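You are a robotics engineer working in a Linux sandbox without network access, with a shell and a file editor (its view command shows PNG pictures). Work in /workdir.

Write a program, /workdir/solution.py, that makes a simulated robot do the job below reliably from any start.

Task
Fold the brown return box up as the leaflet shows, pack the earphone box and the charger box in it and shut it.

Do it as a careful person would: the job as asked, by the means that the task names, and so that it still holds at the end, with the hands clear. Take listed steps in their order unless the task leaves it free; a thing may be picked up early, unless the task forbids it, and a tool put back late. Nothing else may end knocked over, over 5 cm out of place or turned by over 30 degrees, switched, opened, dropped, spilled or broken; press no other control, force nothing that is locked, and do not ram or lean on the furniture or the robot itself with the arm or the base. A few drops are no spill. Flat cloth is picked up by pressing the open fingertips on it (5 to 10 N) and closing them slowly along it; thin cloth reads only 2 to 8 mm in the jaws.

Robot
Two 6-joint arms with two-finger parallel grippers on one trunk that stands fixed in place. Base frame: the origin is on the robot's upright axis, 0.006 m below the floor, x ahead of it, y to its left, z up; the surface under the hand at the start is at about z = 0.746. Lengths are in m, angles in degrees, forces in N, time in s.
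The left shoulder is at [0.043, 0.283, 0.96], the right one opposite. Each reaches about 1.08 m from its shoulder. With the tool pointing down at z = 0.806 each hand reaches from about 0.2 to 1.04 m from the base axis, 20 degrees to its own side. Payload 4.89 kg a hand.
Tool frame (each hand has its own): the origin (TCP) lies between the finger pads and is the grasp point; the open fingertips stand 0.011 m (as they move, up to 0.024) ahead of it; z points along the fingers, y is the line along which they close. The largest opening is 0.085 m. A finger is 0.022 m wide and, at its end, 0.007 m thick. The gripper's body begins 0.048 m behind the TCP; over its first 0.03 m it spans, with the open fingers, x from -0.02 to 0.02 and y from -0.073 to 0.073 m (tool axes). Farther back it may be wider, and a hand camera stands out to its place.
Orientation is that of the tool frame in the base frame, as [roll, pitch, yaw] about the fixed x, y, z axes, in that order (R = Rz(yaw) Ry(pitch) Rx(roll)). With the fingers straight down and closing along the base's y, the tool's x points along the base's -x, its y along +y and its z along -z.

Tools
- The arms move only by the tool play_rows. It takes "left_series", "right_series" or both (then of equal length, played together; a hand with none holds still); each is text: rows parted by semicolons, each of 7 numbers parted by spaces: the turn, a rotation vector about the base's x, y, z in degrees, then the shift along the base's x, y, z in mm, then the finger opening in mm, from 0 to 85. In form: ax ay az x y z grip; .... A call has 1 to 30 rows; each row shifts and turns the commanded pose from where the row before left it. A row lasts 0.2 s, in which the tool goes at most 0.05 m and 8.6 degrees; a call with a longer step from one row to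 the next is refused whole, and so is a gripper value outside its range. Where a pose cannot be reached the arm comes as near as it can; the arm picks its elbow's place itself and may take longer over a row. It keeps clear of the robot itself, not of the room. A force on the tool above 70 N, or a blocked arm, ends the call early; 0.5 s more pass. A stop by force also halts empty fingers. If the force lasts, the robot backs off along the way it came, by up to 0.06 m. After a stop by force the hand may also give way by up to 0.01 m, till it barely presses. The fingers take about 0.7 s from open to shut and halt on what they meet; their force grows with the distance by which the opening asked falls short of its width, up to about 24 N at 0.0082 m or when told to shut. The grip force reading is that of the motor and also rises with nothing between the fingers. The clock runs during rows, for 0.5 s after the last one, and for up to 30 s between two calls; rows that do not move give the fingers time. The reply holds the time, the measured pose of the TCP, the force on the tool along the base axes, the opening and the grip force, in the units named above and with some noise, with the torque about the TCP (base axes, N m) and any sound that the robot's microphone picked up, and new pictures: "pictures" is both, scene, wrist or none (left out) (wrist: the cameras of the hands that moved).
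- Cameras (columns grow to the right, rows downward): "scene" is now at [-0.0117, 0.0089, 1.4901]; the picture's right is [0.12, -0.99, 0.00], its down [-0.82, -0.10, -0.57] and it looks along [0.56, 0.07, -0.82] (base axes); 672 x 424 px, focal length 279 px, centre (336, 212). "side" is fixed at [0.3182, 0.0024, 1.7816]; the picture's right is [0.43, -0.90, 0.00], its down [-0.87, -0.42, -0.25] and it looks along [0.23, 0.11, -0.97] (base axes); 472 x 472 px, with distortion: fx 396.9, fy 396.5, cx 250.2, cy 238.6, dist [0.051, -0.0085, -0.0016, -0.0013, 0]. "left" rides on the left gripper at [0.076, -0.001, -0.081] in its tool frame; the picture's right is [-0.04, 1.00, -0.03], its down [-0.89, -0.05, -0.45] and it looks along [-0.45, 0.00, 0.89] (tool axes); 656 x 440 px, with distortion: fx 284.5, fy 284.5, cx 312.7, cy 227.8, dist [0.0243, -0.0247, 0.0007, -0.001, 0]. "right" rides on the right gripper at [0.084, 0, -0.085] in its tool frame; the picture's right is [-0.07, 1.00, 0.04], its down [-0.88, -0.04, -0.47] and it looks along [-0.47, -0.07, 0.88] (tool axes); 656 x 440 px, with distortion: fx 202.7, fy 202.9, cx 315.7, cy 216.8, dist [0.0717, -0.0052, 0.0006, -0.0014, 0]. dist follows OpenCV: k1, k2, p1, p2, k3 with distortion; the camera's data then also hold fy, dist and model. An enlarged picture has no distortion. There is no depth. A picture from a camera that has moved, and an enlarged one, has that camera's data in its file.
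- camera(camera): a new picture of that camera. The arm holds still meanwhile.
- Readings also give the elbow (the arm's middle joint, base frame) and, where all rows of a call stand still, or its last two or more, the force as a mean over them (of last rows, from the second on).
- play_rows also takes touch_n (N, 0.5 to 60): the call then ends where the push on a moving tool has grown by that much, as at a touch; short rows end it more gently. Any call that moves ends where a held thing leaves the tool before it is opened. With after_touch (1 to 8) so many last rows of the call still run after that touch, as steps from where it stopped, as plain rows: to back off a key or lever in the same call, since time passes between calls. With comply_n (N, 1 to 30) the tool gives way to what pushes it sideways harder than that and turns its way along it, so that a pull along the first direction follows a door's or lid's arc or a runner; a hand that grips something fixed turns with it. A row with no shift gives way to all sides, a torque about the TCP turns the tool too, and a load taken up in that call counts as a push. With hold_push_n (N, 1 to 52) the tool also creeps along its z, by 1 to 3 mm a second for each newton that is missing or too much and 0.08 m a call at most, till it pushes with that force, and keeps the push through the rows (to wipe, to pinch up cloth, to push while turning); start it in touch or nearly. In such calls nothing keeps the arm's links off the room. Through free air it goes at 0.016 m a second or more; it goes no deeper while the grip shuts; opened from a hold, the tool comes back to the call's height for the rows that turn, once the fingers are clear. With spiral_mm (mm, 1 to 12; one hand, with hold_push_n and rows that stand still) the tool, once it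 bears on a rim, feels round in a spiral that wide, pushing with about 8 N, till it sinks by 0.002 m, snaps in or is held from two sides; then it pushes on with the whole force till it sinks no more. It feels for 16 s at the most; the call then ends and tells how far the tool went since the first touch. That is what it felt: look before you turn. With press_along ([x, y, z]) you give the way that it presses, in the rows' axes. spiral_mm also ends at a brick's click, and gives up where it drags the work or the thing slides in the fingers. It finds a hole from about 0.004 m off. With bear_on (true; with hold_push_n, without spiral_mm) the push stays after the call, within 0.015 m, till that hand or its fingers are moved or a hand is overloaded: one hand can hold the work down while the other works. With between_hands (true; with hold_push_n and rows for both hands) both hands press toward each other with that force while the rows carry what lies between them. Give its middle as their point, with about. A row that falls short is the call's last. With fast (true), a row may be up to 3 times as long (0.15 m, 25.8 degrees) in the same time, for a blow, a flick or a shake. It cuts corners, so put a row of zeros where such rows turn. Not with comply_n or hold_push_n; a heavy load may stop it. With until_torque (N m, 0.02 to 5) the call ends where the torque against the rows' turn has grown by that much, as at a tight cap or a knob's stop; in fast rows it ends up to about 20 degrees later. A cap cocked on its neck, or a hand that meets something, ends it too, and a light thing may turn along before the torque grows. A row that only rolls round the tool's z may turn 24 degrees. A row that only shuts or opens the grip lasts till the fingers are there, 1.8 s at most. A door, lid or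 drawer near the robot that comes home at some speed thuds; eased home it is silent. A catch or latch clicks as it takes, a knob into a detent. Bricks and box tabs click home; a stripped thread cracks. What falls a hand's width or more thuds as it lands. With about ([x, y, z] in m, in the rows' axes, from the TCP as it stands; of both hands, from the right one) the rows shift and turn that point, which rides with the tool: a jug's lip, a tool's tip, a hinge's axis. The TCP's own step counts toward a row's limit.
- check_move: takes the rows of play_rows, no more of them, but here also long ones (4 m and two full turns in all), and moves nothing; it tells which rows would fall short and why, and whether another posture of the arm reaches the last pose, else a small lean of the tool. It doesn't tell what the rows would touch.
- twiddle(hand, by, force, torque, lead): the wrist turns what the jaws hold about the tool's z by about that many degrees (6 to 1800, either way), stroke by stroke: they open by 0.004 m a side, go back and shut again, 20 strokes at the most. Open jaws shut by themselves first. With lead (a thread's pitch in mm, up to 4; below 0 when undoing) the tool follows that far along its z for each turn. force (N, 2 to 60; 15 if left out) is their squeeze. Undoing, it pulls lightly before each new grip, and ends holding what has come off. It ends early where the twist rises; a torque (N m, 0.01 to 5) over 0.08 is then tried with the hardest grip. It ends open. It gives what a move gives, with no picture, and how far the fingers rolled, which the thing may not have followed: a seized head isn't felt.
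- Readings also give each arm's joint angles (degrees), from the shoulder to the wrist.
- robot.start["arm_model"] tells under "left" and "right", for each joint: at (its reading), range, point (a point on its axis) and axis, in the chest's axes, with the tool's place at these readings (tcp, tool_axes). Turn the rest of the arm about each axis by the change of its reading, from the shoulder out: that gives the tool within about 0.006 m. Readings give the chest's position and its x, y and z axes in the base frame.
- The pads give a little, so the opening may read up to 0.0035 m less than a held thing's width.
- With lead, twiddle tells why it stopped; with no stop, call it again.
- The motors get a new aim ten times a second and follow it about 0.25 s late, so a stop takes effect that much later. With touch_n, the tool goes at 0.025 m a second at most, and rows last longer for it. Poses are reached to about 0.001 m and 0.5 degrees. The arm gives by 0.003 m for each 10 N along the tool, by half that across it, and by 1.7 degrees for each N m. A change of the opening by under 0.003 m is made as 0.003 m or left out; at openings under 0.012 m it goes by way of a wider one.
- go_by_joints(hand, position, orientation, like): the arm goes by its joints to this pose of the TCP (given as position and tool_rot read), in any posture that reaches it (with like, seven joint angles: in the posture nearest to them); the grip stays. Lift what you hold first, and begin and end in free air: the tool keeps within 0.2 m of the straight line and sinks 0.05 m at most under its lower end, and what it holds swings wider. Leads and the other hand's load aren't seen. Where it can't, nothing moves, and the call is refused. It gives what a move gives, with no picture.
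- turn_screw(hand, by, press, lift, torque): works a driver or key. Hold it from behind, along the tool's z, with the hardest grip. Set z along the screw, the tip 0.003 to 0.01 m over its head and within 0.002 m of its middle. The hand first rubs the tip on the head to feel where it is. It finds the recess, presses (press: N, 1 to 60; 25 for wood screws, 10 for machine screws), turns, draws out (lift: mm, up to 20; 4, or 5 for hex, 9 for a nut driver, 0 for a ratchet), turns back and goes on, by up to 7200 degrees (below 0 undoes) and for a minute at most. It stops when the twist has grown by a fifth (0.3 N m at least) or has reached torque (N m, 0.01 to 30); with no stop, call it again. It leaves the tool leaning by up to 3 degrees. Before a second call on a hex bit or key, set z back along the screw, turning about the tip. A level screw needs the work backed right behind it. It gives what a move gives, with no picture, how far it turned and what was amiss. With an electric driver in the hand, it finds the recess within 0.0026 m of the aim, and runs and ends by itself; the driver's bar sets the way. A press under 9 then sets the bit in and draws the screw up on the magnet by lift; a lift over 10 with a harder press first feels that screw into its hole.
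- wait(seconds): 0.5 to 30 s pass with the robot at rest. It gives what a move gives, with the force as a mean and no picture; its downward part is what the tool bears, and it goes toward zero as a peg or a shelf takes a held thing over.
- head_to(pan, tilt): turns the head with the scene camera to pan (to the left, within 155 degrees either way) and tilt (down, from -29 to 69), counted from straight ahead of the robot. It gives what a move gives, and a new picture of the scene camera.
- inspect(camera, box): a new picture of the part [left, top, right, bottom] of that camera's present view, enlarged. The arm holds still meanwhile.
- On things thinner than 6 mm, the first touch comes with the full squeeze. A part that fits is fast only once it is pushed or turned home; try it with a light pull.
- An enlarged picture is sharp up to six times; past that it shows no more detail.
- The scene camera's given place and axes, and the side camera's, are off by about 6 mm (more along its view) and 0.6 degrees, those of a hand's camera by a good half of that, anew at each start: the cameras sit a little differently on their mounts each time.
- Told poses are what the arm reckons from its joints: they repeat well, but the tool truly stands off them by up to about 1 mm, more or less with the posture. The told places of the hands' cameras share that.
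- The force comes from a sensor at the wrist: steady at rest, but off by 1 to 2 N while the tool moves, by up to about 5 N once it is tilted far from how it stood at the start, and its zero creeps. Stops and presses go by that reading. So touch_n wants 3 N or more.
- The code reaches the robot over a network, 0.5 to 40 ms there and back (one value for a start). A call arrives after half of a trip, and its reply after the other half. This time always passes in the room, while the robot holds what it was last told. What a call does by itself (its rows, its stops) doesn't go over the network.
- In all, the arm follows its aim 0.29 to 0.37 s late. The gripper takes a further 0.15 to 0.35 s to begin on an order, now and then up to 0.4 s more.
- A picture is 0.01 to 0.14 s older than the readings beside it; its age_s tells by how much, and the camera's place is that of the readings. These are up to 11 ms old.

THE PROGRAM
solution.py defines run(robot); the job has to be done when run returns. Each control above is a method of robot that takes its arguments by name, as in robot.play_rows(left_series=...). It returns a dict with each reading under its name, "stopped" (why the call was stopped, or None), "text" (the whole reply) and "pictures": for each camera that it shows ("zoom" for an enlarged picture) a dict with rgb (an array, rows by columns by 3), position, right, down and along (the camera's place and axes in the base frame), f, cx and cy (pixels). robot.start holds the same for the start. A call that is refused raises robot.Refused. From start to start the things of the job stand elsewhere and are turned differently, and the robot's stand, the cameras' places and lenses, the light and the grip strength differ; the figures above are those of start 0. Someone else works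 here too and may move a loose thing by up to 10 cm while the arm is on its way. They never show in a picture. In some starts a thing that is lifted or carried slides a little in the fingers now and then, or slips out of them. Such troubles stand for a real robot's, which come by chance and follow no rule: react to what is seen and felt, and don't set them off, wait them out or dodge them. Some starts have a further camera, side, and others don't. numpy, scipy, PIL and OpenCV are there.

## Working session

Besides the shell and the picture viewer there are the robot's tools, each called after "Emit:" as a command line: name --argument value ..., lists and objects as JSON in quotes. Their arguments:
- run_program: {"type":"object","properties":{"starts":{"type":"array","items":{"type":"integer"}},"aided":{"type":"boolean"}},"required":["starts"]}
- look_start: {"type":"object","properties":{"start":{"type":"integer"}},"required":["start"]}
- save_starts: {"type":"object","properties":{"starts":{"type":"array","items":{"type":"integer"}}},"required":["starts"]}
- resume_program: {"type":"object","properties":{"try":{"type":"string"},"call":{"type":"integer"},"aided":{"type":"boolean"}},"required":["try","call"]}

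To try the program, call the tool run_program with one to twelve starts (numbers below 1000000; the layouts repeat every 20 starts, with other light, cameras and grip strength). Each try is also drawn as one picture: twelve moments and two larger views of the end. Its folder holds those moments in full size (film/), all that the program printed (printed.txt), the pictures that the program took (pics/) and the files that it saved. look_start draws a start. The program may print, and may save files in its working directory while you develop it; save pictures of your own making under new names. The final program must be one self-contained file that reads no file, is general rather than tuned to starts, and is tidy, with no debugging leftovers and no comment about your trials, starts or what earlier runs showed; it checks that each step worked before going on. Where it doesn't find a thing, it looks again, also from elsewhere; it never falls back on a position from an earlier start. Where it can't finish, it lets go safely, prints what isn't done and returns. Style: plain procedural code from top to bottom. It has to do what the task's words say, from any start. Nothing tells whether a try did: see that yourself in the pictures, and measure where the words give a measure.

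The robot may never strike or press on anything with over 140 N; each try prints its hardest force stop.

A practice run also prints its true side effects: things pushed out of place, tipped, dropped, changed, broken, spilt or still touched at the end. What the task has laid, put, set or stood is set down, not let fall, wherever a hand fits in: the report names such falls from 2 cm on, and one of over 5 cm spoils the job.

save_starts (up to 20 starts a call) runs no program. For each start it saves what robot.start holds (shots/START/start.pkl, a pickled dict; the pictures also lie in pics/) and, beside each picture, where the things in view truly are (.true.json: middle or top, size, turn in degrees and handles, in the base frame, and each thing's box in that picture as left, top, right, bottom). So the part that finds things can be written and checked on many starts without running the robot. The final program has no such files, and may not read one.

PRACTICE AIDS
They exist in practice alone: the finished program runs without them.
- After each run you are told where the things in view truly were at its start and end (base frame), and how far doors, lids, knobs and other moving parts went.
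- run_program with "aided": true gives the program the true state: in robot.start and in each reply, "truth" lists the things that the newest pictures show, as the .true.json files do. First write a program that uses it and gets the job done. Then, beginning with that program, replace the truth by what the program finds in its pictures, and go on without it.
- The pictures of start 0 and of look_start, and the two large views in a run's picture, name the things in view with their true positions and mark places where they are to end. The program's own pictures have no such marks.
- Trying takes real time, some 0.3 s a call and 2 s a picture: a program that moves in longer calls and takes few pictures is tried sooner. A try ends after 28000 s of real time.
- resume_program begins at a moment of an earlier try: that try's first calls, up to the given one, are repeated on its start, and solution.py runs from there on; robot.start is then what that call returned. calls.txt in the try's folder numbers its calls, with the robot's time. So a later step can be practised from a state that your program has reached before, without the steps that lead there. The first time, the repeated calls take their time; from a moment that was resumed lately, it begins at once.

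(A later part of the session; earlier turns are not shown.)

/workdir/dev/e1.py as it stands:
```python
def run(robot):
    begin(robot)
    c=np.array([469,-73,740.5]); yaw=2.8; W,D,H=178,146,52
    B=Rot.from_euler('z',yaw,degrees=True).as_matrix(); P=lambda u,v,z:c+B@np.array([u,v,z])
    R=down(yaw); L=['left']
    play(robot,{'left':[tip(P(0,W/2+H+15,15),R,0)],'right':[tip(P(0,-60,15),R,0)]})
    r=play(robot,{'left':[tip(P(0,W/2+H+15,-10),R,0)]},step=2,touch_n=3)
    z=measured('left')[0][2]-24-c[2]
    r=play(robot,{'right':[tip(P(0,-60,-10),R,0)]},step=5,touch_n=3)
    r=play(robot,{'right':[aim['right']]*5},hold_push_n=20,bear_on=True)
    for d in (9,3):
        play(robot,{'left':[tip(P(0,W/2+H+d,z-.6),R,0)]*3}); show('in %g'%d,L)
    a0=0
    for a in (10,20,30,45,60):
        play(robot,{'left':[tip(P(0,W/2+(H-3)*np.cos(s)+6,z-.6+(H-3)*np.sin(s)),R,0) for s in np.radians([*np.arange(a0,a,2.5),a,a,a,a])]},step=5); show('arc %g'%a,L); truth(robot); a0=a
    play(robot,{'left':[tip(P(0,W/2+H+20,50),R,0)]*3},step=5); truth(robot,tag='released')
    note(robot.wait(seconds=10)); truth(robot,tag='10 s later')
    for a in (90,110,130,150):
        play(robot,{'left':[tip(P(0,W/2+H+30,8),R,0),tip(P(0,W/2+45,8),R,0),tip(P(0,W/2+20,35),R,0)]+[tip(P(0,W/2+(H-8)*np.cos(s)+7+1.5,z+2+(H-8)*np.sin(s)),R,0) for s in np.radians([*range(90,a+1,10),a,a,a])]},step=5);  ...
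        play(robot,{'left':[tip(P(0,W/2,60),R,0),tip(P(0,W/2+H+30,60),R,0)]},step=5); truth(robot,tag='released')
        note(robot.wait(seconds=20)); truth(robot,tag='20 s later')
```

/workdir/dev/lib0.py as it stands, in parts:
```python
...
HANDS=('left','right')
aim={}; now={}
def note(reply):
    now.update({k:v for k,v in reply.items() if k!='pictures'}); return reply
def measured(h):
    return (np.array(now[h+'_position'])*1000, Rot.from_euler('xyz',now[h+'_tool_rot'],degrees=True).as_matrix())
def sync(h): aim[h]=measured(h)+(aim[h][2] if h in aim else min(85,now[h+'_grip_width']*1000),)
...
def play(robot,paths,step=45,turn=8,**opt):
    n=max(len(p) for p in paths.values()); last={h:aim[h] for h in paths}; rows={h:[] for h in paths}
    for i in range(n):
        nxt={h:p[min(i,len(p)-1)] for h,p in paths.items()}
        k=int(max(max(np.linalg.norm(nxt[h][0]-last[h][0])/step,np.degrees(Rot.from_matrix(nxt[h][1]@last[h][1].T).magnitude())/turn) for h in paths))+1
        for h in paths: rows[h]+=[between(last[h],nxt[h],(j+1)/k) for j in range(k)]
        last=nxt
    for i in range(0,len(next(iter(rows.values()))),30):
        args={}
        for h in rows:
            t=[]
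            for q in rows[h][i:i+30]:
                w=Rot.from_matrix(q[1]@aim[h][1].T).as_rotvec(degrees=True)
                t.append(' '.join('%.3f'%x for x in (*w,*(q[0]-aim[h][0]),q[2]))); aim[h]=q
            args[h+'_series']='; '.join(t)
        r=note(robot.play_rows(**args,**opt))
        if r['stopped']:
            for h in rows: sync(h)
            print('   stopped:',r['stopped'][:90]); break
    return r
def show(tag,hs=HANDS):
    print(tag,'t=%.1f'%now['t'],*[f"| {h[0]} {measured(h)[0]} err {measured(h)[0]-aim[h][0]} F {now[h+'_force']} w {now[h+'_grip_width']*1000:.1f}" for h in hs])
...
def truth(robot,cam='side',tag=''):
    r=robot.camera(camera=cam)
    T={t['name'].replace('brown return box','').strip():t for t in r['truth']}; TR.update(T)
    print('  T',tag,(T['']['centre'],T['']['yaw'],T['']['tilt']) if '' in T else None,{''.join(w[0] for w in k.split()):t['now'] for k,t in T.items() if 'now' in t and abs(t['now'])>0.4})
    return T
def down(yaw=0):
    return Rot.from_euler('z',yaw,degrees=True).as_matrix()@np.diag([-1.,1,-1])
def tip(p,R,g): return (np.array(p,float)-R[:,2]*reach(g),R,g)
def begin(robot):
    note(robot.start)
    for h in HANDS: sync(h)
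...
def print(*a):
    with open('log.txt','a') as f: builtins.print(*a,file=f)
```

Emit:
run_program --starts '[5,25]' --aided true

```text
start 5: the program ran to its end; ended at 177 s after 48 calls; force stops 0; side effects: return box is still touched; picture: runs/008_start5/film.png
truly, at the start (base frame, m): brown return box middle [0.469, -0.073, 0.742], turned -87.0 degrees; earphone box middle [0.548, 0.208, 0.75], turned -99.0 degrees; brown return box inside top [0.471, -0.073, 0.744], turned -87.0 degrees; charger box middle [0.449, -0.266, 0.749], turned -137.0 degrees; brown return box left back ear middle [0.562, 0.047, 0.742], turned to 0.0 degrees (shut 90.0, open 0.0); brown return box left side middle [0.463, 0.042, 0.742], turned to -0.0 degrees (shut 90.0, open 0.0); brown return box left lid wing middle [0.66, 0.041, 0.742], turned to 0.0 degrees (shut 90.0, open 0.0); brown return box back wall middle [0.568, -0.068, 0.742], turned to -0.0 degrees (shut 90.0, open 0.0); brown return box left front ear middle [0.364, 0.037, 0.742], turned to -0.0 degrees (shut 90.0, open 0.0); brown return box lid middle [0.662, -0.063, 0.742], turned to 0.0 degrees (shut 90.0, open 0.0); teal t-shirt middle [0.634, -0.639, 0.781], its own corners (two of the hem, then the upper outer ends) [[0.623, -0.604, 0.747], [0.609, -0.628, 0.747], [0.65, -0.713, 0.746], [0.57, -0.538, 0.746]], the middle of its top edge [0.665, -0.586, 0.748], 19% lying open; returns basket middle [0.63, -0.633, 0.764], turned -92.0 degrees; brown return box front wall middle [0.37, -0.078, 0.742], turned to -0.0 degrees (shut 90.0, open 0.0); brown return box lid flap middle [0.751, -0.059, 0.742], turned to 0.0 degrees (shut 90.0, open 0.0); brown return box wall top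 middle [0.341, -0.079, 0.742], turned to -0.0 degrees (shut 90.0, open 0.0); brown return box right back ear middle [0.573, -0.183, 0.742], turned to 0.0 degrees (shut 90.0, open 0.0)
truly, at the end (base frame, m): brown return box middle [0.47, -0.073, 0.742], turned -87.0 degrees; earphone box middle [0.548, 0.208, 0.75], turned -99.0 degrees; brown return box inside top [0.472, -0.072, 0.744], turned -87.0 degrees; charger box middle [0.449, -0.266, 0.749], turned -137.0 degrees; brown return box right side middle [0.476, -0.188, 0.742], turned to 0.0 degrees (shut 90.0, open 0.0); brown return box left side middle [0.464, 0.043, 0.742], turned to 0.2 degrees (shut 90.0, open 0.0); brown return box right back ear middle [0.575, -0.182, 0.742], turned to 0.0 degrees (shut 90.0, open 0.0); brown return box right front ear middle [0.377, -0.193, 0.742], turned to -0.0 degrees (shut 90.0, open 0.0); brown return box front wall middle [0.371, -0.078, 0.742], turned to -0.0 degrees (shut 90.0, open 0.0); brown return box back wall middle [0.569, -0.067, 0.742], turned to 0.0 degrees (shut 90.0, open 0.0); brown return box left back ear middle [0.563, 0.047, 0.742], turned to 0.0 degrees (shut 90.0, open 0.0); brown return box left front ear middle [0.365, 0.037, 0.742], turned to -0.0 degrees (shut 90.0, open 0.0); brown return box wall top middle [0.342, -0.079, 0.742], turned to -0.0 degrees (shut 90.0, open 0.0); brown return box inner wall middle [0.313, -0.081, 0.742], turned to -0.0 degrees (shut 90.0, open 0.0); brown return box right lid wing middle [0.671, -0.166, 0.742], turned to 0.0 degrees (shut 90.0, open 0.0); brown return box lid middle [0.663, -0.063, 0.742], turned to -0.0 degrees (shut 90.0, open 0.0)
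truly, parts that move: brown return box left back ear turns from 90 (shut) to 0 (open) degrees: 0 at the start, 0 to 0 on the way, 0 at the end; brown return box left side turns from 90 (shut) to 0 (open) degrees: -0 at the start, -0 to 15.5 on the way, 0.2 at the end; brown return box left lid wing turns from 90 (shut) to 0 (open) degrees: 0 at the start, 0 to 0 on the way, -0 at the end; brown return box back wall turns from 90 (shut) to 0 (open) degrees: -0 at the start, -0 to -0 on the way, 0 at the end; brown return box left front ear turns from 90 (shut) to 0 (open) degrees: -0 at the start, -0 to -0 on the way, -0 at the end; brown return box lid turns from 90 (shut) to 0 (open) degrees: 0 at the start, 0 to 0 on the way, -0 at the end; brown return box front wall turns from 90 (shut) to 0 (open) degrees: -0 at the start, -0 to -0 on the way, -0 at the end; brown return box lid flap turns from 90 (shut) to 0 (open) degrees: 0 at the start, 0 to 0 on the way, 0 at the end

start 25: the program ran to its end; ended at 178 s after 48 calls; force stops 0; side effects: return box is still touched; picture: runs/008_start25/film.png
truly, at the start (base frame, m): brown return box middle [0.469, -0.073, 0.742], turned -87.0 degrees; earphone box middle [0.548, 0.208, 0.75], turned -99.0 degrees; brown return box inside top [0.471, -0.073, 0.744], turned -87.0 degrees; charger box middle [0.449, -0.266, 0.749], turned -137.0 degrees; brown return box left back ear middle [0.562, 0.047, 0.742], turned to 0.0 degrees (shut 90.0, open 0.0); brown return box left side middle [0.463, 0.042, 0.742], turned to -0.0 degrees (shut 90.0, open 0.0); brown return box left lid wing middle [0.66, 0.041, 0.742], turned to 0.0 degrees (shut 90.0, open 0.0); brown return box right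 back ear middle [0.573, -0.183, 0.742], turned to 0.0 degrees (shut 90.0, open 0.0); brown return box right lid wing middle [0.67, -0.167, 0.742], turned to 0.0 degrees (shut 90.0, open 0.0); brown return box right side middle [0.475, -0.188, 0.742], turned to -0.0 degrees (shut 90.0, open 0.0); brown return box back wall middle [0.568, -0.068, 0.742], turned to -0.0 degrees (shut 90.0, open 0.0); brown return box left front ear middle [0.364, 0.037, 0.742], turned to -0.0 degrees (shut 90.0, open 0.0); brown return box lid middle [0.662, -0.063, 0.742], turned to 0.0 degrees (shut 90.0, open 0.0); teal t-shirt middle [0.635, -0.639, 0.781], its own corners (two of the hem, then the upper outer ends) [[0.623, -0.604, 0.747], [0.609, -0.627, 0.747], [0.65, -0.712, 0.746], [0.57, -0.538, 0.746]], the middle of its top edge [0.665, -0.586, 0.748], 19% lying open; brown return box right front ear middle [0.375, -0.193, 0.742], turned to -0.0 degrees (shut 90.0, open 0.0); returns basket middle [0.63, -0.633, 0.764], turned -92.0 degrees
truly, at the end (base frame, m): brown return box middle [0.47, -0.072, 0.742], turned -87.0 degrees; earphone box middle [0.548, 0.208, 0.75], turned -99.0 degrees; brown return box inside top [0.472, -0.072, 0.744], turned -87.0 degrees; charger box middle [0.449, -0.266, 0.749], turned -137.0 degrees; brown return box right side middle [0.476, -0.187, 0.742], turned to 0.0 degrees (shut 90.0, open 0.0); brown return box left side middle [0.464, 0.043, 0.743], turned to 0.7 degrees (shut 90.0, open 0.0); brown return box right front ear middle [0.377, -0.192, 0.742], turned to -0.0 degrees (shut 90.0, open 0.0); brown return box right back ear middle [0.575, -0.182, 0.742], turned to 0.0 degrees (shut 90.0, open 0.0); brown return box front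 wall middle [0.371, -0.077, 0.742], turned to 0.0 degrees (shut 90.0, open 0.0); brown return box back wall middle [0.569, -0.067, 0.742], turned to 0.0 degrees (shut 90.0, open 0.0); brown return box left back ear middle [0.563, 0.048, 0.743], turned to -0.0 degrees (shut 90.0, open 0.0); brown return box left front ear middle [0.365, 0.038, 0.743], turned to -0.0 degrees (shut 90.0, open 0.0); brown return box wall top middle [0.342, -0.079, 0.742], turned to -0.0 degrees (shut 90.0, open 0.0); brown return box inner wall middle [0.313, -0.08, 0.742], turned to -0.0 degrees (shut 90.0, open 0.0); brown return box right lid wing middle [0.672, -0.166, 0.742], turned to 0.0 degrees (shut 90.0, open 0.0); brown return box lid middle [0.663, -0.062, 0.742], turned to -0.0 degrees (shut 90.0, open 0.0)
truly, parts that move: brown return box left back ear turns from 90 (shut) to 0 (open) degrees: 0 at the start, 0 to 0 on the way, -0 at the end; brown return box left side turns from 90 (shut) to 0 (open) degrees: -0 at the start, -0 to 15.9 on the way, 0.7 at the end; brown return box left lid wing turns from 90 (shut) to 0 (open) degrees: 0 at the start, 0 to 0 on the way, -0 at the end; brown return box right back ear turns from 90 (shut) to 0 (open) degrees: 0 at the start, 0 to 0 on the way, 0 at the end; brown return box right lid wing turns from 90 (shut) to 0 (open) degrees: 0 at the start, 0 to 0 on the way, 0 at the end; brown return box right side turns from 90 (shut) to 0 (open) degrees: -0 at the start, -0 to -0 on the way, 0 at the end; brown return box back wall turns from 90 (shut) to 0 (open) degrees: -0 at the start, -0 to -0 on the way, 0 at the end; brown return box left front ear turns from 90 (shut) to 0 (open) degrees: -0 at the start, -0 to -0 on the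 way, -0 at the end
```

```bash
cd /workdir; cat runs/008_start5/log.txt; grep "T " runs/*_start25/log.txt | tail -14
```

```text
   stopped: stopped in row 10 (left hand): the force on the tool changed by as much as was asked; the 
   stopped: stopped in row 5 (right hand): the force on the tool changed by as much as was asked; the 
in 9 t=9.9 | l [461.2  76.9 764.8] err [-0.5  0.1  0.5] F [0.6, 0.3, 2.0] w 0.0
in 3 t=11.2 | l [461.7  73.1 764.8] err [-0.3  2.3  0.5] F [-0.7, 6.3, 3.7] w 0.0
arc 10 t=13.5 | l [461.7  72.3 770.8] err [-0.3  2.2 -2. ] F [0.2, 6.5, -2.0] w 0.0
  T  ([0.469, -0.073, 0.742], -87.0, 0) {'ls': 6.7}
arc 20 t=15.8 | l [461.8  70.3 779.4] err [-0.3  2.4 -1.7] F [0.0, 6.0, -2.0] w 0.0
  T  ([0.469, -0.073, 0.742], -87.0, 0) {'ls': 15.5}
arc 30 t=18.1 | l [461.8  64.3 788.5] err [-0.5  0.  -0.3] F [-0.4, -0.5, -0.5] w 0.0
  T  ([0.469, -0.073, 0.742], -87.0, 0) {}
arc 45 t=20.8 | l [463.   56.6 799.2] err [0.3 0.1 0.2] F [-0.5, -0.1, -0.8] w 0.0
  T  ([0.47, -0.073, 0.742], -87.0, 0) {}
arc 60 t=23.4 | l [462.8  46.5 806.3] err [-0.4  0.1 -0.4] F [0.4, -0.2, -0.1] w 0.0
  T  ([0.47, -0.073, 0.742], -87.0, 0) {}
  T released ([0.47, -0.073, 0.742], -87.0, 0) {}
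  T 10 s later ([0.47, -0.073, 0.742], -87.0, 0) {}
arc 90 t=44.6 | l [463.8  24.6 811.8] err [-0.4  0.2  0.9] F [-0.3, -0.1, -0.4] w 0.0
  T  ([0.47, -0.073, 0.742], -87.0, 0) {}
  T released ([0.47, -0.073, 0.742], -87.0, 0) {}
  T 20 s later ([0.47, -0.073, 0.742], -87.0, 0) {}
arc 110 t=79.0 | l [465.1   9.8 809.5] err [0.1 0.4 1.2] F [-0.3, 0.0, -0.1] w 0.0
  T  ([0.47, -0.073, 0.742], -87.0, 0) {}
  T released ([0.47, -0.073, 0.742], -87.0, 0) {}
  T 20 s later ([0.47, -0.073, 0.742], -87.0, 0) {}
arc 130 t=114.2 | l [466.3  -4.  802.7] err [ 0.7 -0.1  2.1] F [-0.1, -0.6, 0.3] w 0.0
  T  ([0.47, -0.073, 0.742], -87.0, 0) {}
  T released ([0.47, -0.073, 0.742], -87.0, 0) {}
  T 20 s later ([0.47, -0.073, 0.742], -87.0, 0) {}
arc 150 t=150.8 | l [468.1 -13.4 791.5] err [2.  0.3 2.6] F [0.1, 0.0, 0.7] w 0.0
  T  ([0.47, -0.073, 0.742], -87.0, 0) {}
  T released ([0.47, -0.073, 0.742], -87.0, 0) {}
  T 20 s later ([0.47, -0.073, 0.742], -87.0, 0) {}
  T released ([0.47, -0.073, 0.742], -87.0, 0) {'ls': 0.6}
  T 10 s later ([0.47, -0.073, 0.742], -87.0, 0) {'ls': 0.6}
  T  ([0.47, -0.073, 0.742], -87.0, 0) {'ls': 0.6}
  T released ([0.47, -0.073, 0.742], -87.0, 0) {'ls': 0.6}
  T 20 s later ([0.47, -0.072, 0.742], -87.0, 0) {'ls': 0.7}
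  T  ([0.47, -0.072, 0.742], -87.0, 0) {'ls': 0.7}
  T released ([0.47, -0.072, 0.742], -87.0, 0) {'ls': 0.7}
  T 20 s later ([0.47, -0.072, 0.742], -87.0, 0) {'ls': 0.7}
  T  ([0.47, -0.072, 0.742], -87.0, 0) {'ls': 0.7}
  T released ([0.47, -0.072, 0.742], -87.0, 0) {'ls': 0.7}
  T 20 s later ([0.47, -0.072, 0.742], -87.0, 0) {'ls': 0.7}
  T  ([0.47, -0.072, 0.742], -87.0, 0) {'ls': 0.7}
  T released ([0.47, -0.072, 0.742], -87.0, 0) {'ls': 0.7}
  T 20 s later ([0.47, -0.072, 0.742], -87.0, 0) {'ls': 0.7}
```

```bash
cd /workdir; python3 - <<'E'
s=open('/workdir/dev/e1.py').read()
s=s.replace("R=down(yaw); L","R=down(yaw); R2=Rot.from_euler('x',30,degrees=True).as_matrix()@R; L").replace("P(0,-60,15),R,","P(0,-40,15),R2,").replace("P(0,-60,-10),R,","P(0,-40,-10),R2,").replace("hold_push_n=20","hold_push_n=30").replace("in (9,3)","in (9,3,1)").replace("(H-3)","(H-5.5)")
s=s.replace("note(robot.wait(seconds=10));","note(robot.wait(seconds=10)); sync('left');").replace("note(robot.wait(seconds=20));","note(robot.wait(seconds=20)); sync('left');")
open('/workdir/dev/e1.py','w').write(s)
s=open('/workdir/dev/lib0.py').read()
s=s.replace("            print('   stopped:',r['stopped'][:90]); break","            if 'as was asked' not in r['stopped']: print('   stopped:',r['stopped'][:200])\n            break")
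open('/workdir/dev/lib0.py','w').write(s)
E
cat dev/lib0.py dev/e1.py > solution.py; python3 -m py_compile solution.py
```

```text
(no output)
```

Emit:
run_program --starts '[5]' --aided true

```text
start 5: the program ran to its end; ended at 179 s after 49 calls; force stops 0; side effects: return box is still touched; picture: runs/009_start5/film.png
truly, at the start (base frame, m): brown return box middle [0.469, -0.073, 0.742], turned -87.0 degrees; earphone box middle [0.548, 0.208, 0.75], turned -99.0 degrees; brown return box inside top [0.471, -0.073, 0.744], turned -87.0 degrees; charger box middle [0.449, -0.266, 0.749], turned -137.0 degrees; brown return box left back ear middle [0.562, 0.047, 0.742], turned to 0.0 degrees (shut 90.0, open 0.0); brown return box left side middle [0.463, 0.042, 0.742], turned to -0.0 degrees (shut 90.0, open 0.0); brown return box left lid wing middle [0.66, 0.041, 0.742], turned to 0.0 degrees (shut 90.0, open 0.0); brown return box back wall middle [0.568, -0.068, 0.742], turned to -0.0 degrees (shut 90.0, open 0.0); brown return box left front ear middle [0.364, 0.037, 0.742], turned to -0.0 degrees (shut 90.0, open 0.0); brown return box lid middle [0.662, -0.063, 0.742], turned to 0.0 degrees (shut 90.0, open 0.0); teal t-shirt middle [0.634, -0.639, 0.781], its own corners (two of the hem, then the upper outer ends) [[0.623, -0.604, 0.747], [0.609, -0.628, 0.747], [0.65, -0.713, 0.746], [0.57, -0.538, 0.746]], the middle of its top edge [0.665, -0.586, 0.748], 19% lying open; returns basket middle [0.63, -0.633, 0.764], turned -92.0 degrees; brown return box front wall middle [0.37, -0.078, 0.742], turned to -0.0 degrees (shut 90.0, open 0.0); brown return box lid flap middle [0.751, -0.059, 0.742], turned to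 0.0 degrees (shut 90.0, open 0.0); brown return box wall top middle [0.341, -0.079, 0.742], turned to -0.0 degrees (shut 90.0, open 0.0); brown return box right back ear middle [0.573, -0.183, 0.742], turned to 0.0 degrees (shut 90.0, open 0.0)
truly, at the end (base frame, m): brown return box middle [0.471, -0.067, 0.742], turned -87.0 degrees; earphone box middle [0.548, 0.208, 0.75], turned -99.0 degrees; brown return box inside top [0.472, -0.067, 0.744], turned -87.0 degrees; charger box middle [0.449, -0.266, 0.749], turned -137.0 degrees; brown return box right side middle [0.477, -0.182, 0.742], turned to 0.0 degrees (shut 90.0, open 0.0); brown return box left side middle [0.466, 0.027, 0.768], turned to 78.7 degrees (shut 90.0, open 0.0); brown return box front wall middle [0.372, -0.072, 0.742], turned to 0.0 degrees (shut 90.0, open 0.0); brown return box back wall middle [0.57, -0.061, 0.742], turned to 0.0 degrees (shut 90.0, open 0.0); brown return box right front ear middle [0.377, -0.187, 0.742], turned to 0.0 degrees (shut 90.0, open 0.0); brown return box right back ear middle [0.575, -0.176, 0.742], turned to 0.0 degrees (shut 90.0, open 0.0); brown return box left back ear middle [0.563, 0.037, 0.767], turned to -9.5 degrees (shut 90.0, open 0.0); brown return box left front ear middle [0.366, 0.027, 0.767], turned to -9.5 degrees (shut 90.0, open 0.0); brown return box wall top middle [0.342, -0.073, 0.742], turned to -0.0 degrees (shut 90.0, open 0.0); brown return box inner wall middle [0.313, -0.075, 0.742], turned to -0.0 degrees (shut 90.0, open 0.0); brown return box lid middle [0.663, -0.056, 0.742], turned to -0.0 degrees (shut 90.0, open 0.0); brown return box right lid wing middle [0.672, -0.16, 0.742], turned to 0.0 degrees (shut 90.0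, open 0.0)
truly, parts that move: brown return box left back ear turns from 90 (shut) to 0 (open) degrees: 0 at the start, -26 to 0 on the way, -9.5 at the end; brown return box left side turns from 90 (shut) to 0 (open) degrees: -0 at the start, -0 to 146 on the way, 78.7 at the end; brown return box left lid wing turns from 90 (shut) to 0 (open) degrees: 0 at the start, 0 to 0 on the way, 0 at the end; brown return box back wall turns from 90 (shut) to 0 (open) degrees: -0 at the start, -0 to -0 on the way, 0 at the end; brown return box left front ear turns from 90 (shut) to 0 (open) degrees: -0 at the start, -25.9 to -0 on the way, -9.5 at the end; brown return box lid turns from 90 (shut) to 0 (open) degrees: 0 at the start, 0 to 0 on the way, -0 at the end; brown return box front wall turns from 90 (shut) to 0 (open) degrees: -0 at the start, -0 to 0.1 on the way, 0 at the end; brown return box lid flap turns from 90 (shut) to 0 (open) degrees: 0 at the start, 0 to 0 on the way, 0 at the end
```

```bash
cd /workdir; cat runs/009_start5/log.txt
```

```text
in 9 t=9.8 | l [461.6  77.4 764.7] err [-0.1  0.6  0.4] F [-0.8, 4.3, 1.4] w 0.0
in 3 t=11.1 | l [461.8  75.9 765. ] err [-0.2  5.1  0.7] F [0.1, 15.2, 3.1] w 0.0
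in 1 t=12.4 | l [461.7  75.  765. ] err [-0.4  6.2  0.7] F [0.0, 19.3, 4.0] w 0.0
arc 10 t=14.7 | l [461.8  73.9 771.8] err [-0.3  6.3 -0.6] F [0.4, 19.1, -0.3] w 0.0
  T  ([0.47, -0.07, 0.742], -87.0, 0) {'ls': 7.7}
arc 20 t=16.9 | l [461.6  71.7 780. ] err [-0.6  6.2 -0.2] F [0.5, 19.0, 1.7] w 0.0
  T  ([0.47, -0.07, 0.742], -87.0, 0) {'ls': 17.3}
arc 30 t=19.2 | l [461.9  67.7 789.1] err [-0.5  5.6  1.5] F [-0.7, 19.2, 6.4] w 0.0
  T  ([0.47, -0.07, 0.742], -87.0, 0) {'ls': 28.4}
arc 45 t=21.9 | l [462.4  58.9 801.1] err [-0.4  4.2  3.9] F [-2.0, 16.5, 11.1] w 0.0
  T  ([0.47, -0.07, 0.742], -87.0, 0) {'ls': 45.2}
arc 60 t=24.6 | l [463.1  47.6 809.7] err [-0.1  2.5  5.1] F [-2.5, 11.1, 12.7] w 0.0
  T  ([0.47, -0.07, 0.742], -87.0, 0) {'ls': 61.5}
  T released ([0.471, -0.069, 0.742], -87.0, 0) {'ls': 28.9}
  T 10 s later ([0.471, -0.068, 0.742], -87.0, 0) {'ls': 28.9}
arc 90 t=45.8 | l [463.4  24.3 811.2] err [-0.8 -0.1  0.3] F [0.1, 1.6, -0.9] w 0.0
  T  ([0.471, -0.07, 0.742], -87.0, 0) {'ls': 97.9}
  T released ([0.471, -0.07, 0.742], -87.0, 0) {'ls': 51.4}
  T 20 s later ([0.471, -0.069, 0.742], -87.0, 0) {'ls': 51.3}
arc 110 t=80.2 | l [464.9   9.6 809.6] err [-0.1  0.2  1.3] F [-0.3, 1.9, 1.3] w 0.0
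  T  ([0.471, -0.068, 0.742], -87.0, 0) {'ls': 111.7}
  T released ([0.471, -0.068, 0.742], -87.0, 0) {'ls': 59.5}
  T 20 s later ([0.471, -0.068, 0.742], -87.0, 0) {'ls': 59.5}
arc 130 t=115.4 | l [466.2  -3.  801.7] err [0.6 0.9 1.1] F [-0.8, 1.4, 1.4] w 0.0
  T  ([0.471, -0.068, 0.742], -87.0, 0) {'ls': 131.0}
  T released ([0.471, -0.067, 0.742], -87.0, 0) {'ls': 69.0}
  T 20 s later ([0.471, -0.067, 0.742], -87.0, 0) {'ls': 69.0}
arc 150 t=152.0 | l [466.  -11.3 791.9] err [-0.1  2.4  3. ] F [-0.8, 8.3, 7.7] w 0.0
  T  ([0.471, -0.067, 0.742], -87.0, 0) {'ls': 146.0, 'lfe': -25.9, 'lbe': -26.0}
  T released ([0.471, -0.067, 0.742], -87.0, 0) {'ls': 78.7, 'lbe': -9.5, 'lfe': -9.5}
  T 20 s later ([0.471, -0.067, 0.742], -87.0, 0) {'ls': 78.7, 'lbe': -9.5, 'lfe': -9.5}
```

```bash
cd /workdir
cat >> dev/lib0.py <<'E'
def true_box(robot):
    T={t['name'].replace('brown return box','').strip():t for t in robot.start['truth']}
    b=T['']; c=np.array(b['centre'])*1000; c[2]-=1.4
    a=np.radians(b['yaw']+90); u=np.array([np.cos(a),np.sin(a),0])
    Q=np.array([T[k][f] for k in ['lid flap','lid','back wall','front wall','wall top','inner wall',''] for f in ('pivot','centre') if k in T and f in T[k]])[:,:2]
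    w=np.linalg.svd(Q-Q.mean(0))[2][0]; w*=np.sign(w@u[:2])
    return c,np.degrees(np.arctan2(w[1],w[0])),b['size'][0]*1000,b['size'][1]*1000,np.linalg.norm(np.subtract(T['lid']['pivot'],T['back wall']['pivot']))*1000
def rot(axis,deg): return Rot.from_rotvec(np.array(axis,float)*deg,degrees=True).as_matrix()
E
cat > dev/e1.py <<'E'
def run(robot):
    begin(robot)
    c,yaw,W,D,H=true_box(robot); print(c,yaw,W,D,H)
    B=Rot.from_euler('z',yaw,degrees=True).as_matrix(); P=lambda u,v,z:c+B@np.array([u,v,z])
    R=down(yaw); R2=rot(B[:,0],30)@R; L=['left']
    for u,v0,h,seq in ((0,W/2,H,((130,0),(130,0),(130,28))),(D/2+H+85,W/2-4.4,H-6,((130,0),(150,0),(165,0),(176,0)))):
        play(robot,{'left':[tip(P(u,v0+h+20,100),R,0),tip(P(u,v0+h+20,15),R,0)],'right':[tip(P(u,-40,100),R2,0),tip(P(u,-40,15),R2,0)]})
        r=play(robot,{'left':[tip(P(u,v0+h+20,-10),R,0)]},step=2,touch_n=3)
        z=measured('left')[0][2]-24-c[2]
        r=play(robot,{'right':[tip(P(u,-40,-10),R2,0)]},step=5,touch_n=3)
        r=play(robot,{'right':[aim['right']]*5},hold_push_n=30,bear_on=True,press_along=[0,0,-1]); show('hold')
        for d in np.arange(9,-9,-1.5):
            play(robot,{'left':[tip(P(u,v0+h+d,z-.6),R,0)]*3})
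            if now['left_force']@B[:,1]>11: break
        show('in %g'%d,L); q=h+d-6
        play(robot,{'left':[tip(P(u,v0+q*np.cos(s)+6,z-.6+q*np.sin(s)),R,0) for s in np.radians(np.arange(0,71,2.5))]},step=5); show('arc',L); truth(robot)
        play(robot,{'left':[tip(P(u,v0+h+20,60),R,0)]*3},step=5); truth(robot,tag='released')
        for a,dwell in seq:
            play(robot,{'left':[tip(P(u,v0+h+30,8),R,0),tip(P(u,v0+45,8),R,0),tip(P(u,v0+20,30),R,0)]+[tip(P(u,v0+(h-8)*np.cos(s)+6+1.5*np.sin(s),z+1.3-1.3*np.cos(s)+(h-8)*np.sin(s)),R,0) for s in np.radians([*range(90,a+1,10),a,a,a])]},step=8); show('arc %g'%a,L); truth(robot)
            if dwell: play(robot,{'left':[aim['left']]*(dwell*5)}); show('dwelt',L)
            play(robot,{'left':[tip(P(u,v0,60),R,0),tip(P(u,v0+h+30,70),R,0)]},step=8); truth(robot,tag='released')
        sync('right')
        play(robot,{h:[(aim[h][0]+[0,0,100],)+aim[h][1:]] for h in HANDS}); show('up')
E
cat dev/lib0.py dev/e1.py > solution.py; python3 -m py_compile solution.py
```

```text
(no output)
```

Emit:
run_program --starts '[7,15]' --aided true

```text
start 7: the program ran to its end; ended at 159 s after 66 calls; force stops 0; side effects: none; picture: runs/010_start7/film.png
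truly, at the start (base frame, m): brown return box middle [0.466, -0.011, 0.738], turned -86.0 degrees; earphone box middle [0.401, 0.253, 0.745], turned -80.0 degrees; brown return box inside top [0.468, -0.011, 0.739], turned -86.0 degrees; charger box middle [0.525, -0.25, 0.745], turned 172.0 degrees; brown return box left back ear middle [0.553, 0.101, 0.738], turned to 0.0 degrees (shut 90.0, open 0.0); brown return box left lid wing middle [0.647, 0.096, 0.738], turned to 0.0 degrees (shut 90.0, open 0.0); brown return box left side middle [0.459, 0.095, 0.738], turned to -0.0 degrees (shut 90.0, open 0.0); brown return box back wall middle [0.561, -0.005, 0.738], turned to -0.0 degrees (shut 90.0, open 0.0); brown return box lid middle [0.651, 0.001, 0.738], turned to 0.0 degrees (shut 90.0, open 0.0); brown return box left front ear middle [0.365, 0.089, 0.738], turned to -0.0 degrees (shut 90.0, open 0.0); brown return box right back ear middle [0.567, -0.111, 0.738], turned to 0.0 degrees (shut 90.0, open 0.0); brown return box right side middle [0.473, -0.117, 0.738], turned to -0.0 degrees (shut 90.0, open 0.0); brown return box lid flap middle [0.736, 0.007, 0.738], turned to 0.0 degrees (shut 90.0, open 0.0); leaflet middle [0.884, 0.293, 0.869], turned -77.0 degrees; brown return box right lid wing middle [0.66, -0.094, 0.738], turned to 0.0 degrees (shut 90.0, open 0.0); brown return box right front ear middle [0.379, -0.124, 0.738], turned to -0.0 degrees (shut 90.0, open 0.0)
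truly, at the end (base frame, m): brown return box middle [0.467, -0.015, 0.738], turned -86.0 degrees; earphone box middle [0.401, 0.253, 0.745], turned -80.0 degrees; brown return box inside top [0.469, -0.015, 0.739], turned -86.0 degrees; charger box middle [0.525, -0.25, 0.745], turned 172.0 degrees; brown return box right lid wing middle [0.662, -0.096, 0.738], turned to 0.1 degrees (shut 90.0, open 0.0); brown return box lid middle [0.652, -0.001, 0.738], turned to 0.0 degrees (shut 90.0, open 0.0); brown return box lid flap middle [0.737, 0.005, 0.738], turned to 0.1 degrees (shut 90.0, open 0.0); brown return box left lid wing middle [0.65, 0.074, 0.757], turned to 93.4 degrees (shut 90.0, open 0.0); brown return box back wall middle [0.562, -0.008, 0.738], turned to -0.0 degrees (shut 90.0, open 0.0); brown return box right back ear middle [0.57, -0.114, 0.738], turned to 0.0 degrees (shut 90.0, open 0.0); brown return box left back ear middle [0.555, 0.079, 0.762], turned to 0.0 degrees (shut 90.0, open 0.0); brown return box right side middle [0.475, -0.121, 0.738], turned to 0.0 degrees (shut 90.0, open 0.0); brown return box left side middle [0.461, 0.072, 0.762], turned to 76.7 degrees (shut 90.0, open 0.0); leaflet middle [0.884, 0.293, 0.869], turned -77.0 degrees; brown return box front wall middle [0.372, -0.022, 0.738], turned to 0.0 degrees (shut 90.0, open 0.0); brown return box right front ear middle [0.381, -0.127, 0.738], turned to 0.0 degrees (shut 90.0, open 0.0)
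truly, parts that move: brown return box left back ear turns from 90 (shut) to 0 (open) degrees: 0 at the start, 0 to 0 on the way, 0 at the end; brown return box left lid wing turns from 90 (shut) to 0 (open) degrees: 0 at the start, 0 to 172 on the way, 93.4 at the end; brown return box left side turns from 90 (shut) to 0 (open) degrees: -0 at the start, -0 to 129.4 on the way, 76.7 at the end; brown return box back wall turns from 90 (shut) to 0 (open) degrees: -0 at the start, -0 to -0 on the way, -0 at the end; brown return box lid turns from 90 (shut) to 0 (open) degrees: 0 at the start, 0 to 0 on the way, 0 at the end; brown return box left front ear turns from 90 (shut) to 0 (open) degrees: -0 at the start, -0 to -0 on the way, 0 at the end; brown return box right back ear turns from 90 (shut) to 0 (open) degrees: 0 at the start, 0 to 0 on the way, 0 at the end; brown return box right side turns from 90 (shut) to 0 (open) degrees: -0 at the start, -0 to -0 on the way, 0 at the end

start 15: the program ran to its end; ended at 167 s after 72 calls; force stops 0; side effects: none; picture: runs/010_start15/film.png
truly, at the start (base frame, m): brown return box middle [0.517, 0.0, 0.734], turned -94.0 degrees; earphone box middle [0.442, 0.23, 0.741], turned 141.0 degrees; brown return box inside top [0.519, 0.0, 0.735], turned -94.0 degrees; charger box middle [0.526, -0.217, 0.741], turned 137.0 degrees; brown return box right back ear middle [0.612, -0.12, 0.734], turned to 0.0 degrees (shut 90.0, open 0.0); brown return box right side middle [0.509, -0.112, 0.734], turned to -0.0 degrees (shut 90.0, open 0.0); brown return box right lid wing middle [0.718, -0.117, 0.734], turned to 0.0 degrees (shut 90.0, open 0.0); brown return box back wall middle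 [0.622, -0.008, 0.734], turned to -0.0 degrees (shut 90.0, open 0.0); brown return box right front ear middle [0.407, -0.104, 0.734], turned to -0.0 degrees (shut 90.0, open 0.0); brown return box lid middle [0.722, -0.016, 0.734], turned to 0.0 degrees (shut 90.0, open 0.0); brown return box left side middle [0.526, 0.112, 0.734], turned to -0.0 degrees (shut 90.0, open 0.0); brown return box left back ear middle [0.629, 0.104, 0.734], turned to 0.0 degrees (shut 90.0, open 0.0); brown return box left front ear middle [0.424, 0.12, 0.734], turned to -0.0 degrees (shut 90.0, open 0.0); brown return box lid flap middle [0.817, -0.023, 0.734], turned to 0.0 degrees (shut 90.0, open 0.0); brown return box front wall middle [0.413, 0.008, 0.734], turned to -0.0 degrees (shut 90.0, open 0.0); green plug middle [0.571, 0.511, 0.737], turned -104.0 degrees
truly, at the end (base frame, m): brown return box middle [0.519, 0.0, 0.734], turned -95.0 degrees; earphone box middle [0.442, 0.23, 0.741], turned 141.0 degrees; brown return box inside top [0.521, -0.001, 0.735], turned -95.0 degrees; charger box middle [0.526, -0.217, 0.741], turned 137.0 degrees; brown return box right lid wing middle [0.718, -0.118, 0.734], turned to 0.1 degrees (shut 90.0, open 0.0); brown return box lid middle [0.723, -0.017, 0.734], turned to 0.0 degrees (shut 90.0, open 0.0); brown return box lid flap middle [0.818, -0.024, 0.734], turned to 0.1 degrees (shut 90.0, open 0.0); brown return box left lid wing middle [0.733, 0.06, 0.755], turned to 95.9 degrees (shut 90.0, open 0.0); brown return box back wall middle [0.624, -0.009, 0.734], turned to -0.0 degrees (shut 90.0, open 0.0); brown return box right back ear middle [0.613, -0.12, 0.734], turned to 0.0 degrees (shut 90.0, open 0.0); brown return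 box left back ear middle [0.629, 0.081, 0.761], turned to 0.0 degrees (shut 90.0, open 0.0); brown return box right side middle [0.51, -0.112, 0.734], turned to 0.0 degrees (shut 90.0, open 0.0); leaflet middle [0.976, 0.193, 0.865], turned -90.0 degrees; brown return box left side middle [0.526, 0.09, 0.761], turned to 77.8 degrees (shut 90.0, open 0.0); brown return box right front ear middle [0.408, -0.104, 0.734], turned to 0.0 degrees (shut 90.0, open 0.0); brown return box front wall middle [0.414, 0.008, 0.734], turned to 0.0 degrees (shut 90.0, open 0.0)
truly, parts that move: brown return box right back ear turns from 90 (shut) to 0 (open) degrees: 0 at the start, 0 to 0 on the way, 0 at the end; brown return box right side turns from 90 (shut) to 0 (open) degrees: -0 at the start, -0 to -0 on the way, 0 at the end; brown return box right lid wing turns from 90 (shut) to 0 (open) degrees: 0 at the start, 0 to 0.1 on the way, 0.1 at the end; brown return box back wall turns from 90 (shut) to 0 (open) degrees: -0 at the start, -0 to -0 on the way, -0 at the end; brown return box right front ear turns from 90 (shut) to 0 (open) degrees: -0 at the start, -0 to -0 on the way, 0 at the end; brown return box lid turns from 90 (shut) to 0 (open) degrees: 0 at the start, 0 to 0 on the way, 0 at the end; brown return box left side turns from 90 (shut) to 0 (open) degrees: -0 at the start, -0 to 131.2 on the way, 77.8 at the end; brown return box left back ear turns from 90 (shut) to 0 (open) degrees: 0 at the start, 0 to 0 on the way, 0 at the end
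```

```bash
cd /workdir; cat runs/010_start*/log.txt
```

```text
[517.    0.  732.6] -4.3847364393578285 168.0 154.0 56.142675390472846
hold t=7.8 | l [528.8 159.4 756.8] err [-0.4  0.   0.2] F [0.2, 0.1, -0.1] w 0.0 | r [512.8 -51.8 756. ] err [ 0.3 -0.4 -1.6] F [-6.0, -2.7, 30.5] w 0.0
in 0 t=17.1 | l [527.9 143.7 756.5] err [0.2 4.  0.5] F [2.5, 12.1, 2.4] w 0.0
arc t=23.5 | l [525.7 109.6 807. ] err [0.5 2.8 3.9] F [-0.6, 9.4, 11.1] w 0.0
  T  ([0.518, 0.0, 0.734], -94.0, 0) {'ls': 67.2}
  T released ([0.518, 0.0, 0.734], -94.0, 0) {'ls': 31.1}
arc 130 t=34.4 | l [522.5  59.9 795.3] err [ 0.9 -0.1 -0.3] F [-0.1, 1.5, 2.0] w 0.0
  T  ([0.518, -0.001, 0.734], -94.0, 0) {'ls': 129.6}
  T released ([0.518, 0.0, 0.734], -94.0, 0) {'ls': 68.5}
arc 130 t=45.9 | l [522.4  59.9 794.2] err [ 0.8 -0.1 -1.4] F [2.1, 2.2, 0.2] w 0.0
  T  ([0.518, 0.0, 0.734], -94.0, 0) {'ls': 130.5}
  T released ([0.519, 0.0, 0.734], -94.0, 0) {'ls': 73.0}
arc 130 t=57.4 | l [523.2  59.7 793.4] err [ 1.6 -0.3 -2.2] F [0.5, 0.7, 1.8] w 0.0
  T  ([0.519, 0.0, 0.734], -94.0, 0) {'ls': 131.1}
dwelt t=88.4 | l [523.4  59.8 793.4] err [ 1.8 -0.2 -2.2] F [1.8, 1.1, 1.9] w 0.0
  T released ([0.519, 0.0, 0.734], -94.0, 0) {'ls': 77.8}
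up t=93.2 | l [531.8 169.  923.7] err [ 1.8 -0.6 -2.9] F [0.7, 0.2, -0.6] w 0.0 | r [512.1 -52.  843.9] err [ -2.   -0.2 -12.1] F [0.6, -0.9, 0.2] w 0.0
hold t=100.3 | l [746.9 132.1 757.3] err [-0.8  0.1  0.7] F [0.6, -0.2, 0.1] w 0.0 | r [729.4 -69.  756. ] err [ 0.  -0.2 -1.6] F [-8.2, -2.8, 30.1] w 0.0
in -3 t=111.1 | l [743.9 113.8 756.6] err [-0.3  4.1  0.6] F [2.0, 11.2, 2.2] w 0.0
arc t=117.5 | l [742.1  85.9 799.7] err [-0.   3.2  5. ] F [-0.7, 8.3, 9.6] w 0.0
  T  ([0.519, 0.0, 0.734], -95.0, 0) {'llw': 66.0, 'ls': 77.8}
  T released ([0.519, 0.0, 0.734], -95.0, 0) {'llw': 30.7, 'ls': 77.8}
arc 130 t=126.8 | l [738.1  42.4 792.7] err [-1.  -0.4  1.7] F [1.1, 1.8, 2.7] w 0.0
  T  ([0.519, 0.0, 0.734], -95.0, 0) {'llw': 126.3, 'ls': 77.8}
  T released ([0.519, 0.0, 0.734], -95.0, 0) {'llw': 65.2, 'ls': 77.8}
arc 150 t=137.3 | l [737.9  33.1 781.3] err [-0.4  0.1  1.2] F [-0.6, 1.4, 3.2] w 0.0
  T  ([0.519, 0.0, 0.734], -95.0, 0) {'llw': 146.3, 'ls': 77.8}
  T released ([0.519, 0.0, 0.734], -95.0, 0) {'llw': 76.1, 'ls': 77.8}
arc 165 t=148.7 | l [738.9  28.9 770.9] err [0.9 0.4 0.8] F [0.0, -0.5, 2.7] w 0.0
  T  ([0.519, 0.0, 0.734], -95.0, 0) {'llw': 162.3, 'ls': 77.8}
  T released ([0.519, 0.0, 0.734], -95.0, 0) {'llw': 87.4, 'ls': 77.8}
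arc 176 t=160.8 | l [738.5  27.4 764.3] err [0.7 0.5 2.2] F [1.4, 2.1, 5.5] w 0.0
  T  ([0.519, 0.0, 0.734], -95.0, 0) {'llw': 172.0, 'ls': 77.8}
  T released ([0.519, 0.0, 0.734], -95.0, 0) {'llw': 95.9, 'ls': 77.8}
up t=166.8 | l [748.3 144.3 925.7] err [ 1.6  1.7 -0.9] F [1.0, 0.0, 0.6] w 0.0 | r [728.9 -68.8 842.2] err [ -1.3   0.6 -13.8] F [0.2, -1.3, -0.1] w 0.0
[466.  -11.  736.6] 3.7937292226929675 161.0 139.0 51.15662224971459
hold t=8.2 | l [455.8 140.2 760.7] err [-0.3  0.   0.2] F [0.2, 0.1, 0.2] w 0.0 | r [469.2 -63.3 760. ] err [ 0.1 -0.4 -1.7] F [-6.9, -2.1, 29.6] w 0.0
in 1.5 t=16.2 | l [457.4 125.1 760.3] err [0.2 3.2 0.4] F [-0.4, 11.2, 3.3] w 0.0
arc t=22.6 | l [459.6  93.5 806.9] err [0.4 2.3 3.2] F [0.9, 8.1, 9.2] w 0.0
  T  ([0.467, -0.012, 0.738], -86.0, 0) {'ls': 67.6}
  T released ([0.467, -0.012, 0.738], -86.0, 0) {'ls': 31.4}
arc 130 t=31.9 | l [462.3  49.  795.2] err [ 0.3  0.2 -0.5] F [-0.4, 3.1, 0.7] w 0.0
  T  ([0.468, -0.013, 0.738], -86.0, 0) {'ls': 128.6}
  T released ([0.468, -0.013, 0.738], -86.0, 0) {'ls': 66.2}
arc 130 t=41.9 | l [462.2  49.7 795.5] err [ 0.2  0.9 -0.2] F [0.9, 1.4, 1.5] w 0.0
  T  ([0.468, -0.013, 0.738], -86.0, 0) {'ls': 128.5}
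  T released ([0.468, -0.013, 0.738], -86.0, 0) {'ls': 69.9}
arc 130 t=51.9 | l [462.2  49.3 794.6] err [ 0.2  0.5 -1.1] F [-1.0, 2.1, 0.4] w 0.0
  T  ([0.468, -0.013, 0.738], -86.0, 0) {'ls': 129.3}
dwelt t=82.8 | l [462.3  49.4 794.6] err [ 0.3  0.6 -1.1] F [-0.2, 2.4, 0.5] w 0.0
  T released ([0.468, -0.012, 0.738], -86.0, 0) {'ls': 76.8}
up t=88.0 | l [454.9 151.5 929.4] err [-0.4  1.2 -1.2] F [0.0, -0.1, -0.6] w 0.0 | r [468.5 -63.4 849.8] err [ -2.6   0.6 -10.3] F [0.2, -0.4, 0.1] w 0.0
hold t=95.8 | l [660.6 144.  761. ] err [-0.4 -0.1  0.4] F [0.1, -0.2, 0.5] w 0.0 | r [673.  -49.3 760.1] err [ 0.5 -0.4 -2. ] F [-8.2, -1.3, 29.6] w 0.0
in -3 t=107.4 | l [663.8 124.8 760.7] err [0.4 4.2 0.7] F [1.3, 12.6, 2.6] w 0.0
arc t=113.8 | l [666.   99.3 798.7] err [1.  2.4 4.7] F [-1.3, 9.1, 11.8] w 0.0
  T  ([0.468, -0.015, 0.738], -86.0, 0) {'llw': 65.8, 'ls': 76.7}
  T released ([0.468, -0.015, 0.738], -86.0, 0) {'llw': 30.2, 'ls': 76.7}
arc 130 t=122.6 | l [667.   61.5 791.5] err [-0.3 -0.3  0.3] F [1.5, 2.8, 1.7] w 0.0
  T  ([0.469, -0.015, 0.738], -86.0, 0) {'llw': 126.7, 'ls': 76.7}
  T released ([0.469, -0.015, 0.738], -86.0, 0) {'llw': 65.3, 'ls': 76.7}
arc 150 t=132.4 | l [668.2  52.4 781.9] err [ 0.3 -0.8  0.3] F [0.7, 1.3, 2.6] w 0.0
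  T  ([0.469, -0.015, 0.738], -86.0, 0) {'llw': 147.5, 'ls': 76.7}
  T released ([0.469, -0.015, 0.738], -86.0, 0) {'llw': 77.0, 'ls': 76.7}
arc 165 t=142.6 | l [668.1  48.3 772.6] err [-0.  -0.8 -0.2] F [0.9, 1.1, 3.1] w 0.0
  T  ([0.469, -0.015, 0.738], -86.0, 0) {'llw': 164.3, 'ls': 76.7}
  T released ([0.469, -0.015, 0.738], -86.0, 0) {'llw': 86.1, 'ls': 76.7}
arc 176 t=153.4 | l [668.5  47.6 767.5] err [ 0.3 -0.   1.7] F [-0.7, 2.4, 9.0] w 0.0
  T  ([0.469, -0.015, 0.738], -86.0, 0) {'llw': 172.0, 'ls': 76.7}
  T released ([0.469, -0.015, 0.738], -86.0, 0) {'llw': 93.4, 'ls': 76.7}
up t=158.8 | l [660.9 153.7 929.6] err [-0.3  0.2 -1. ] F [0.3, -0.2, -0.4] w 0.0 | r [672.2 -48.9 846.5] err [ -2.1   2.1 -13.8] F [0.8, -0.7, -0.6] w 0.0
```

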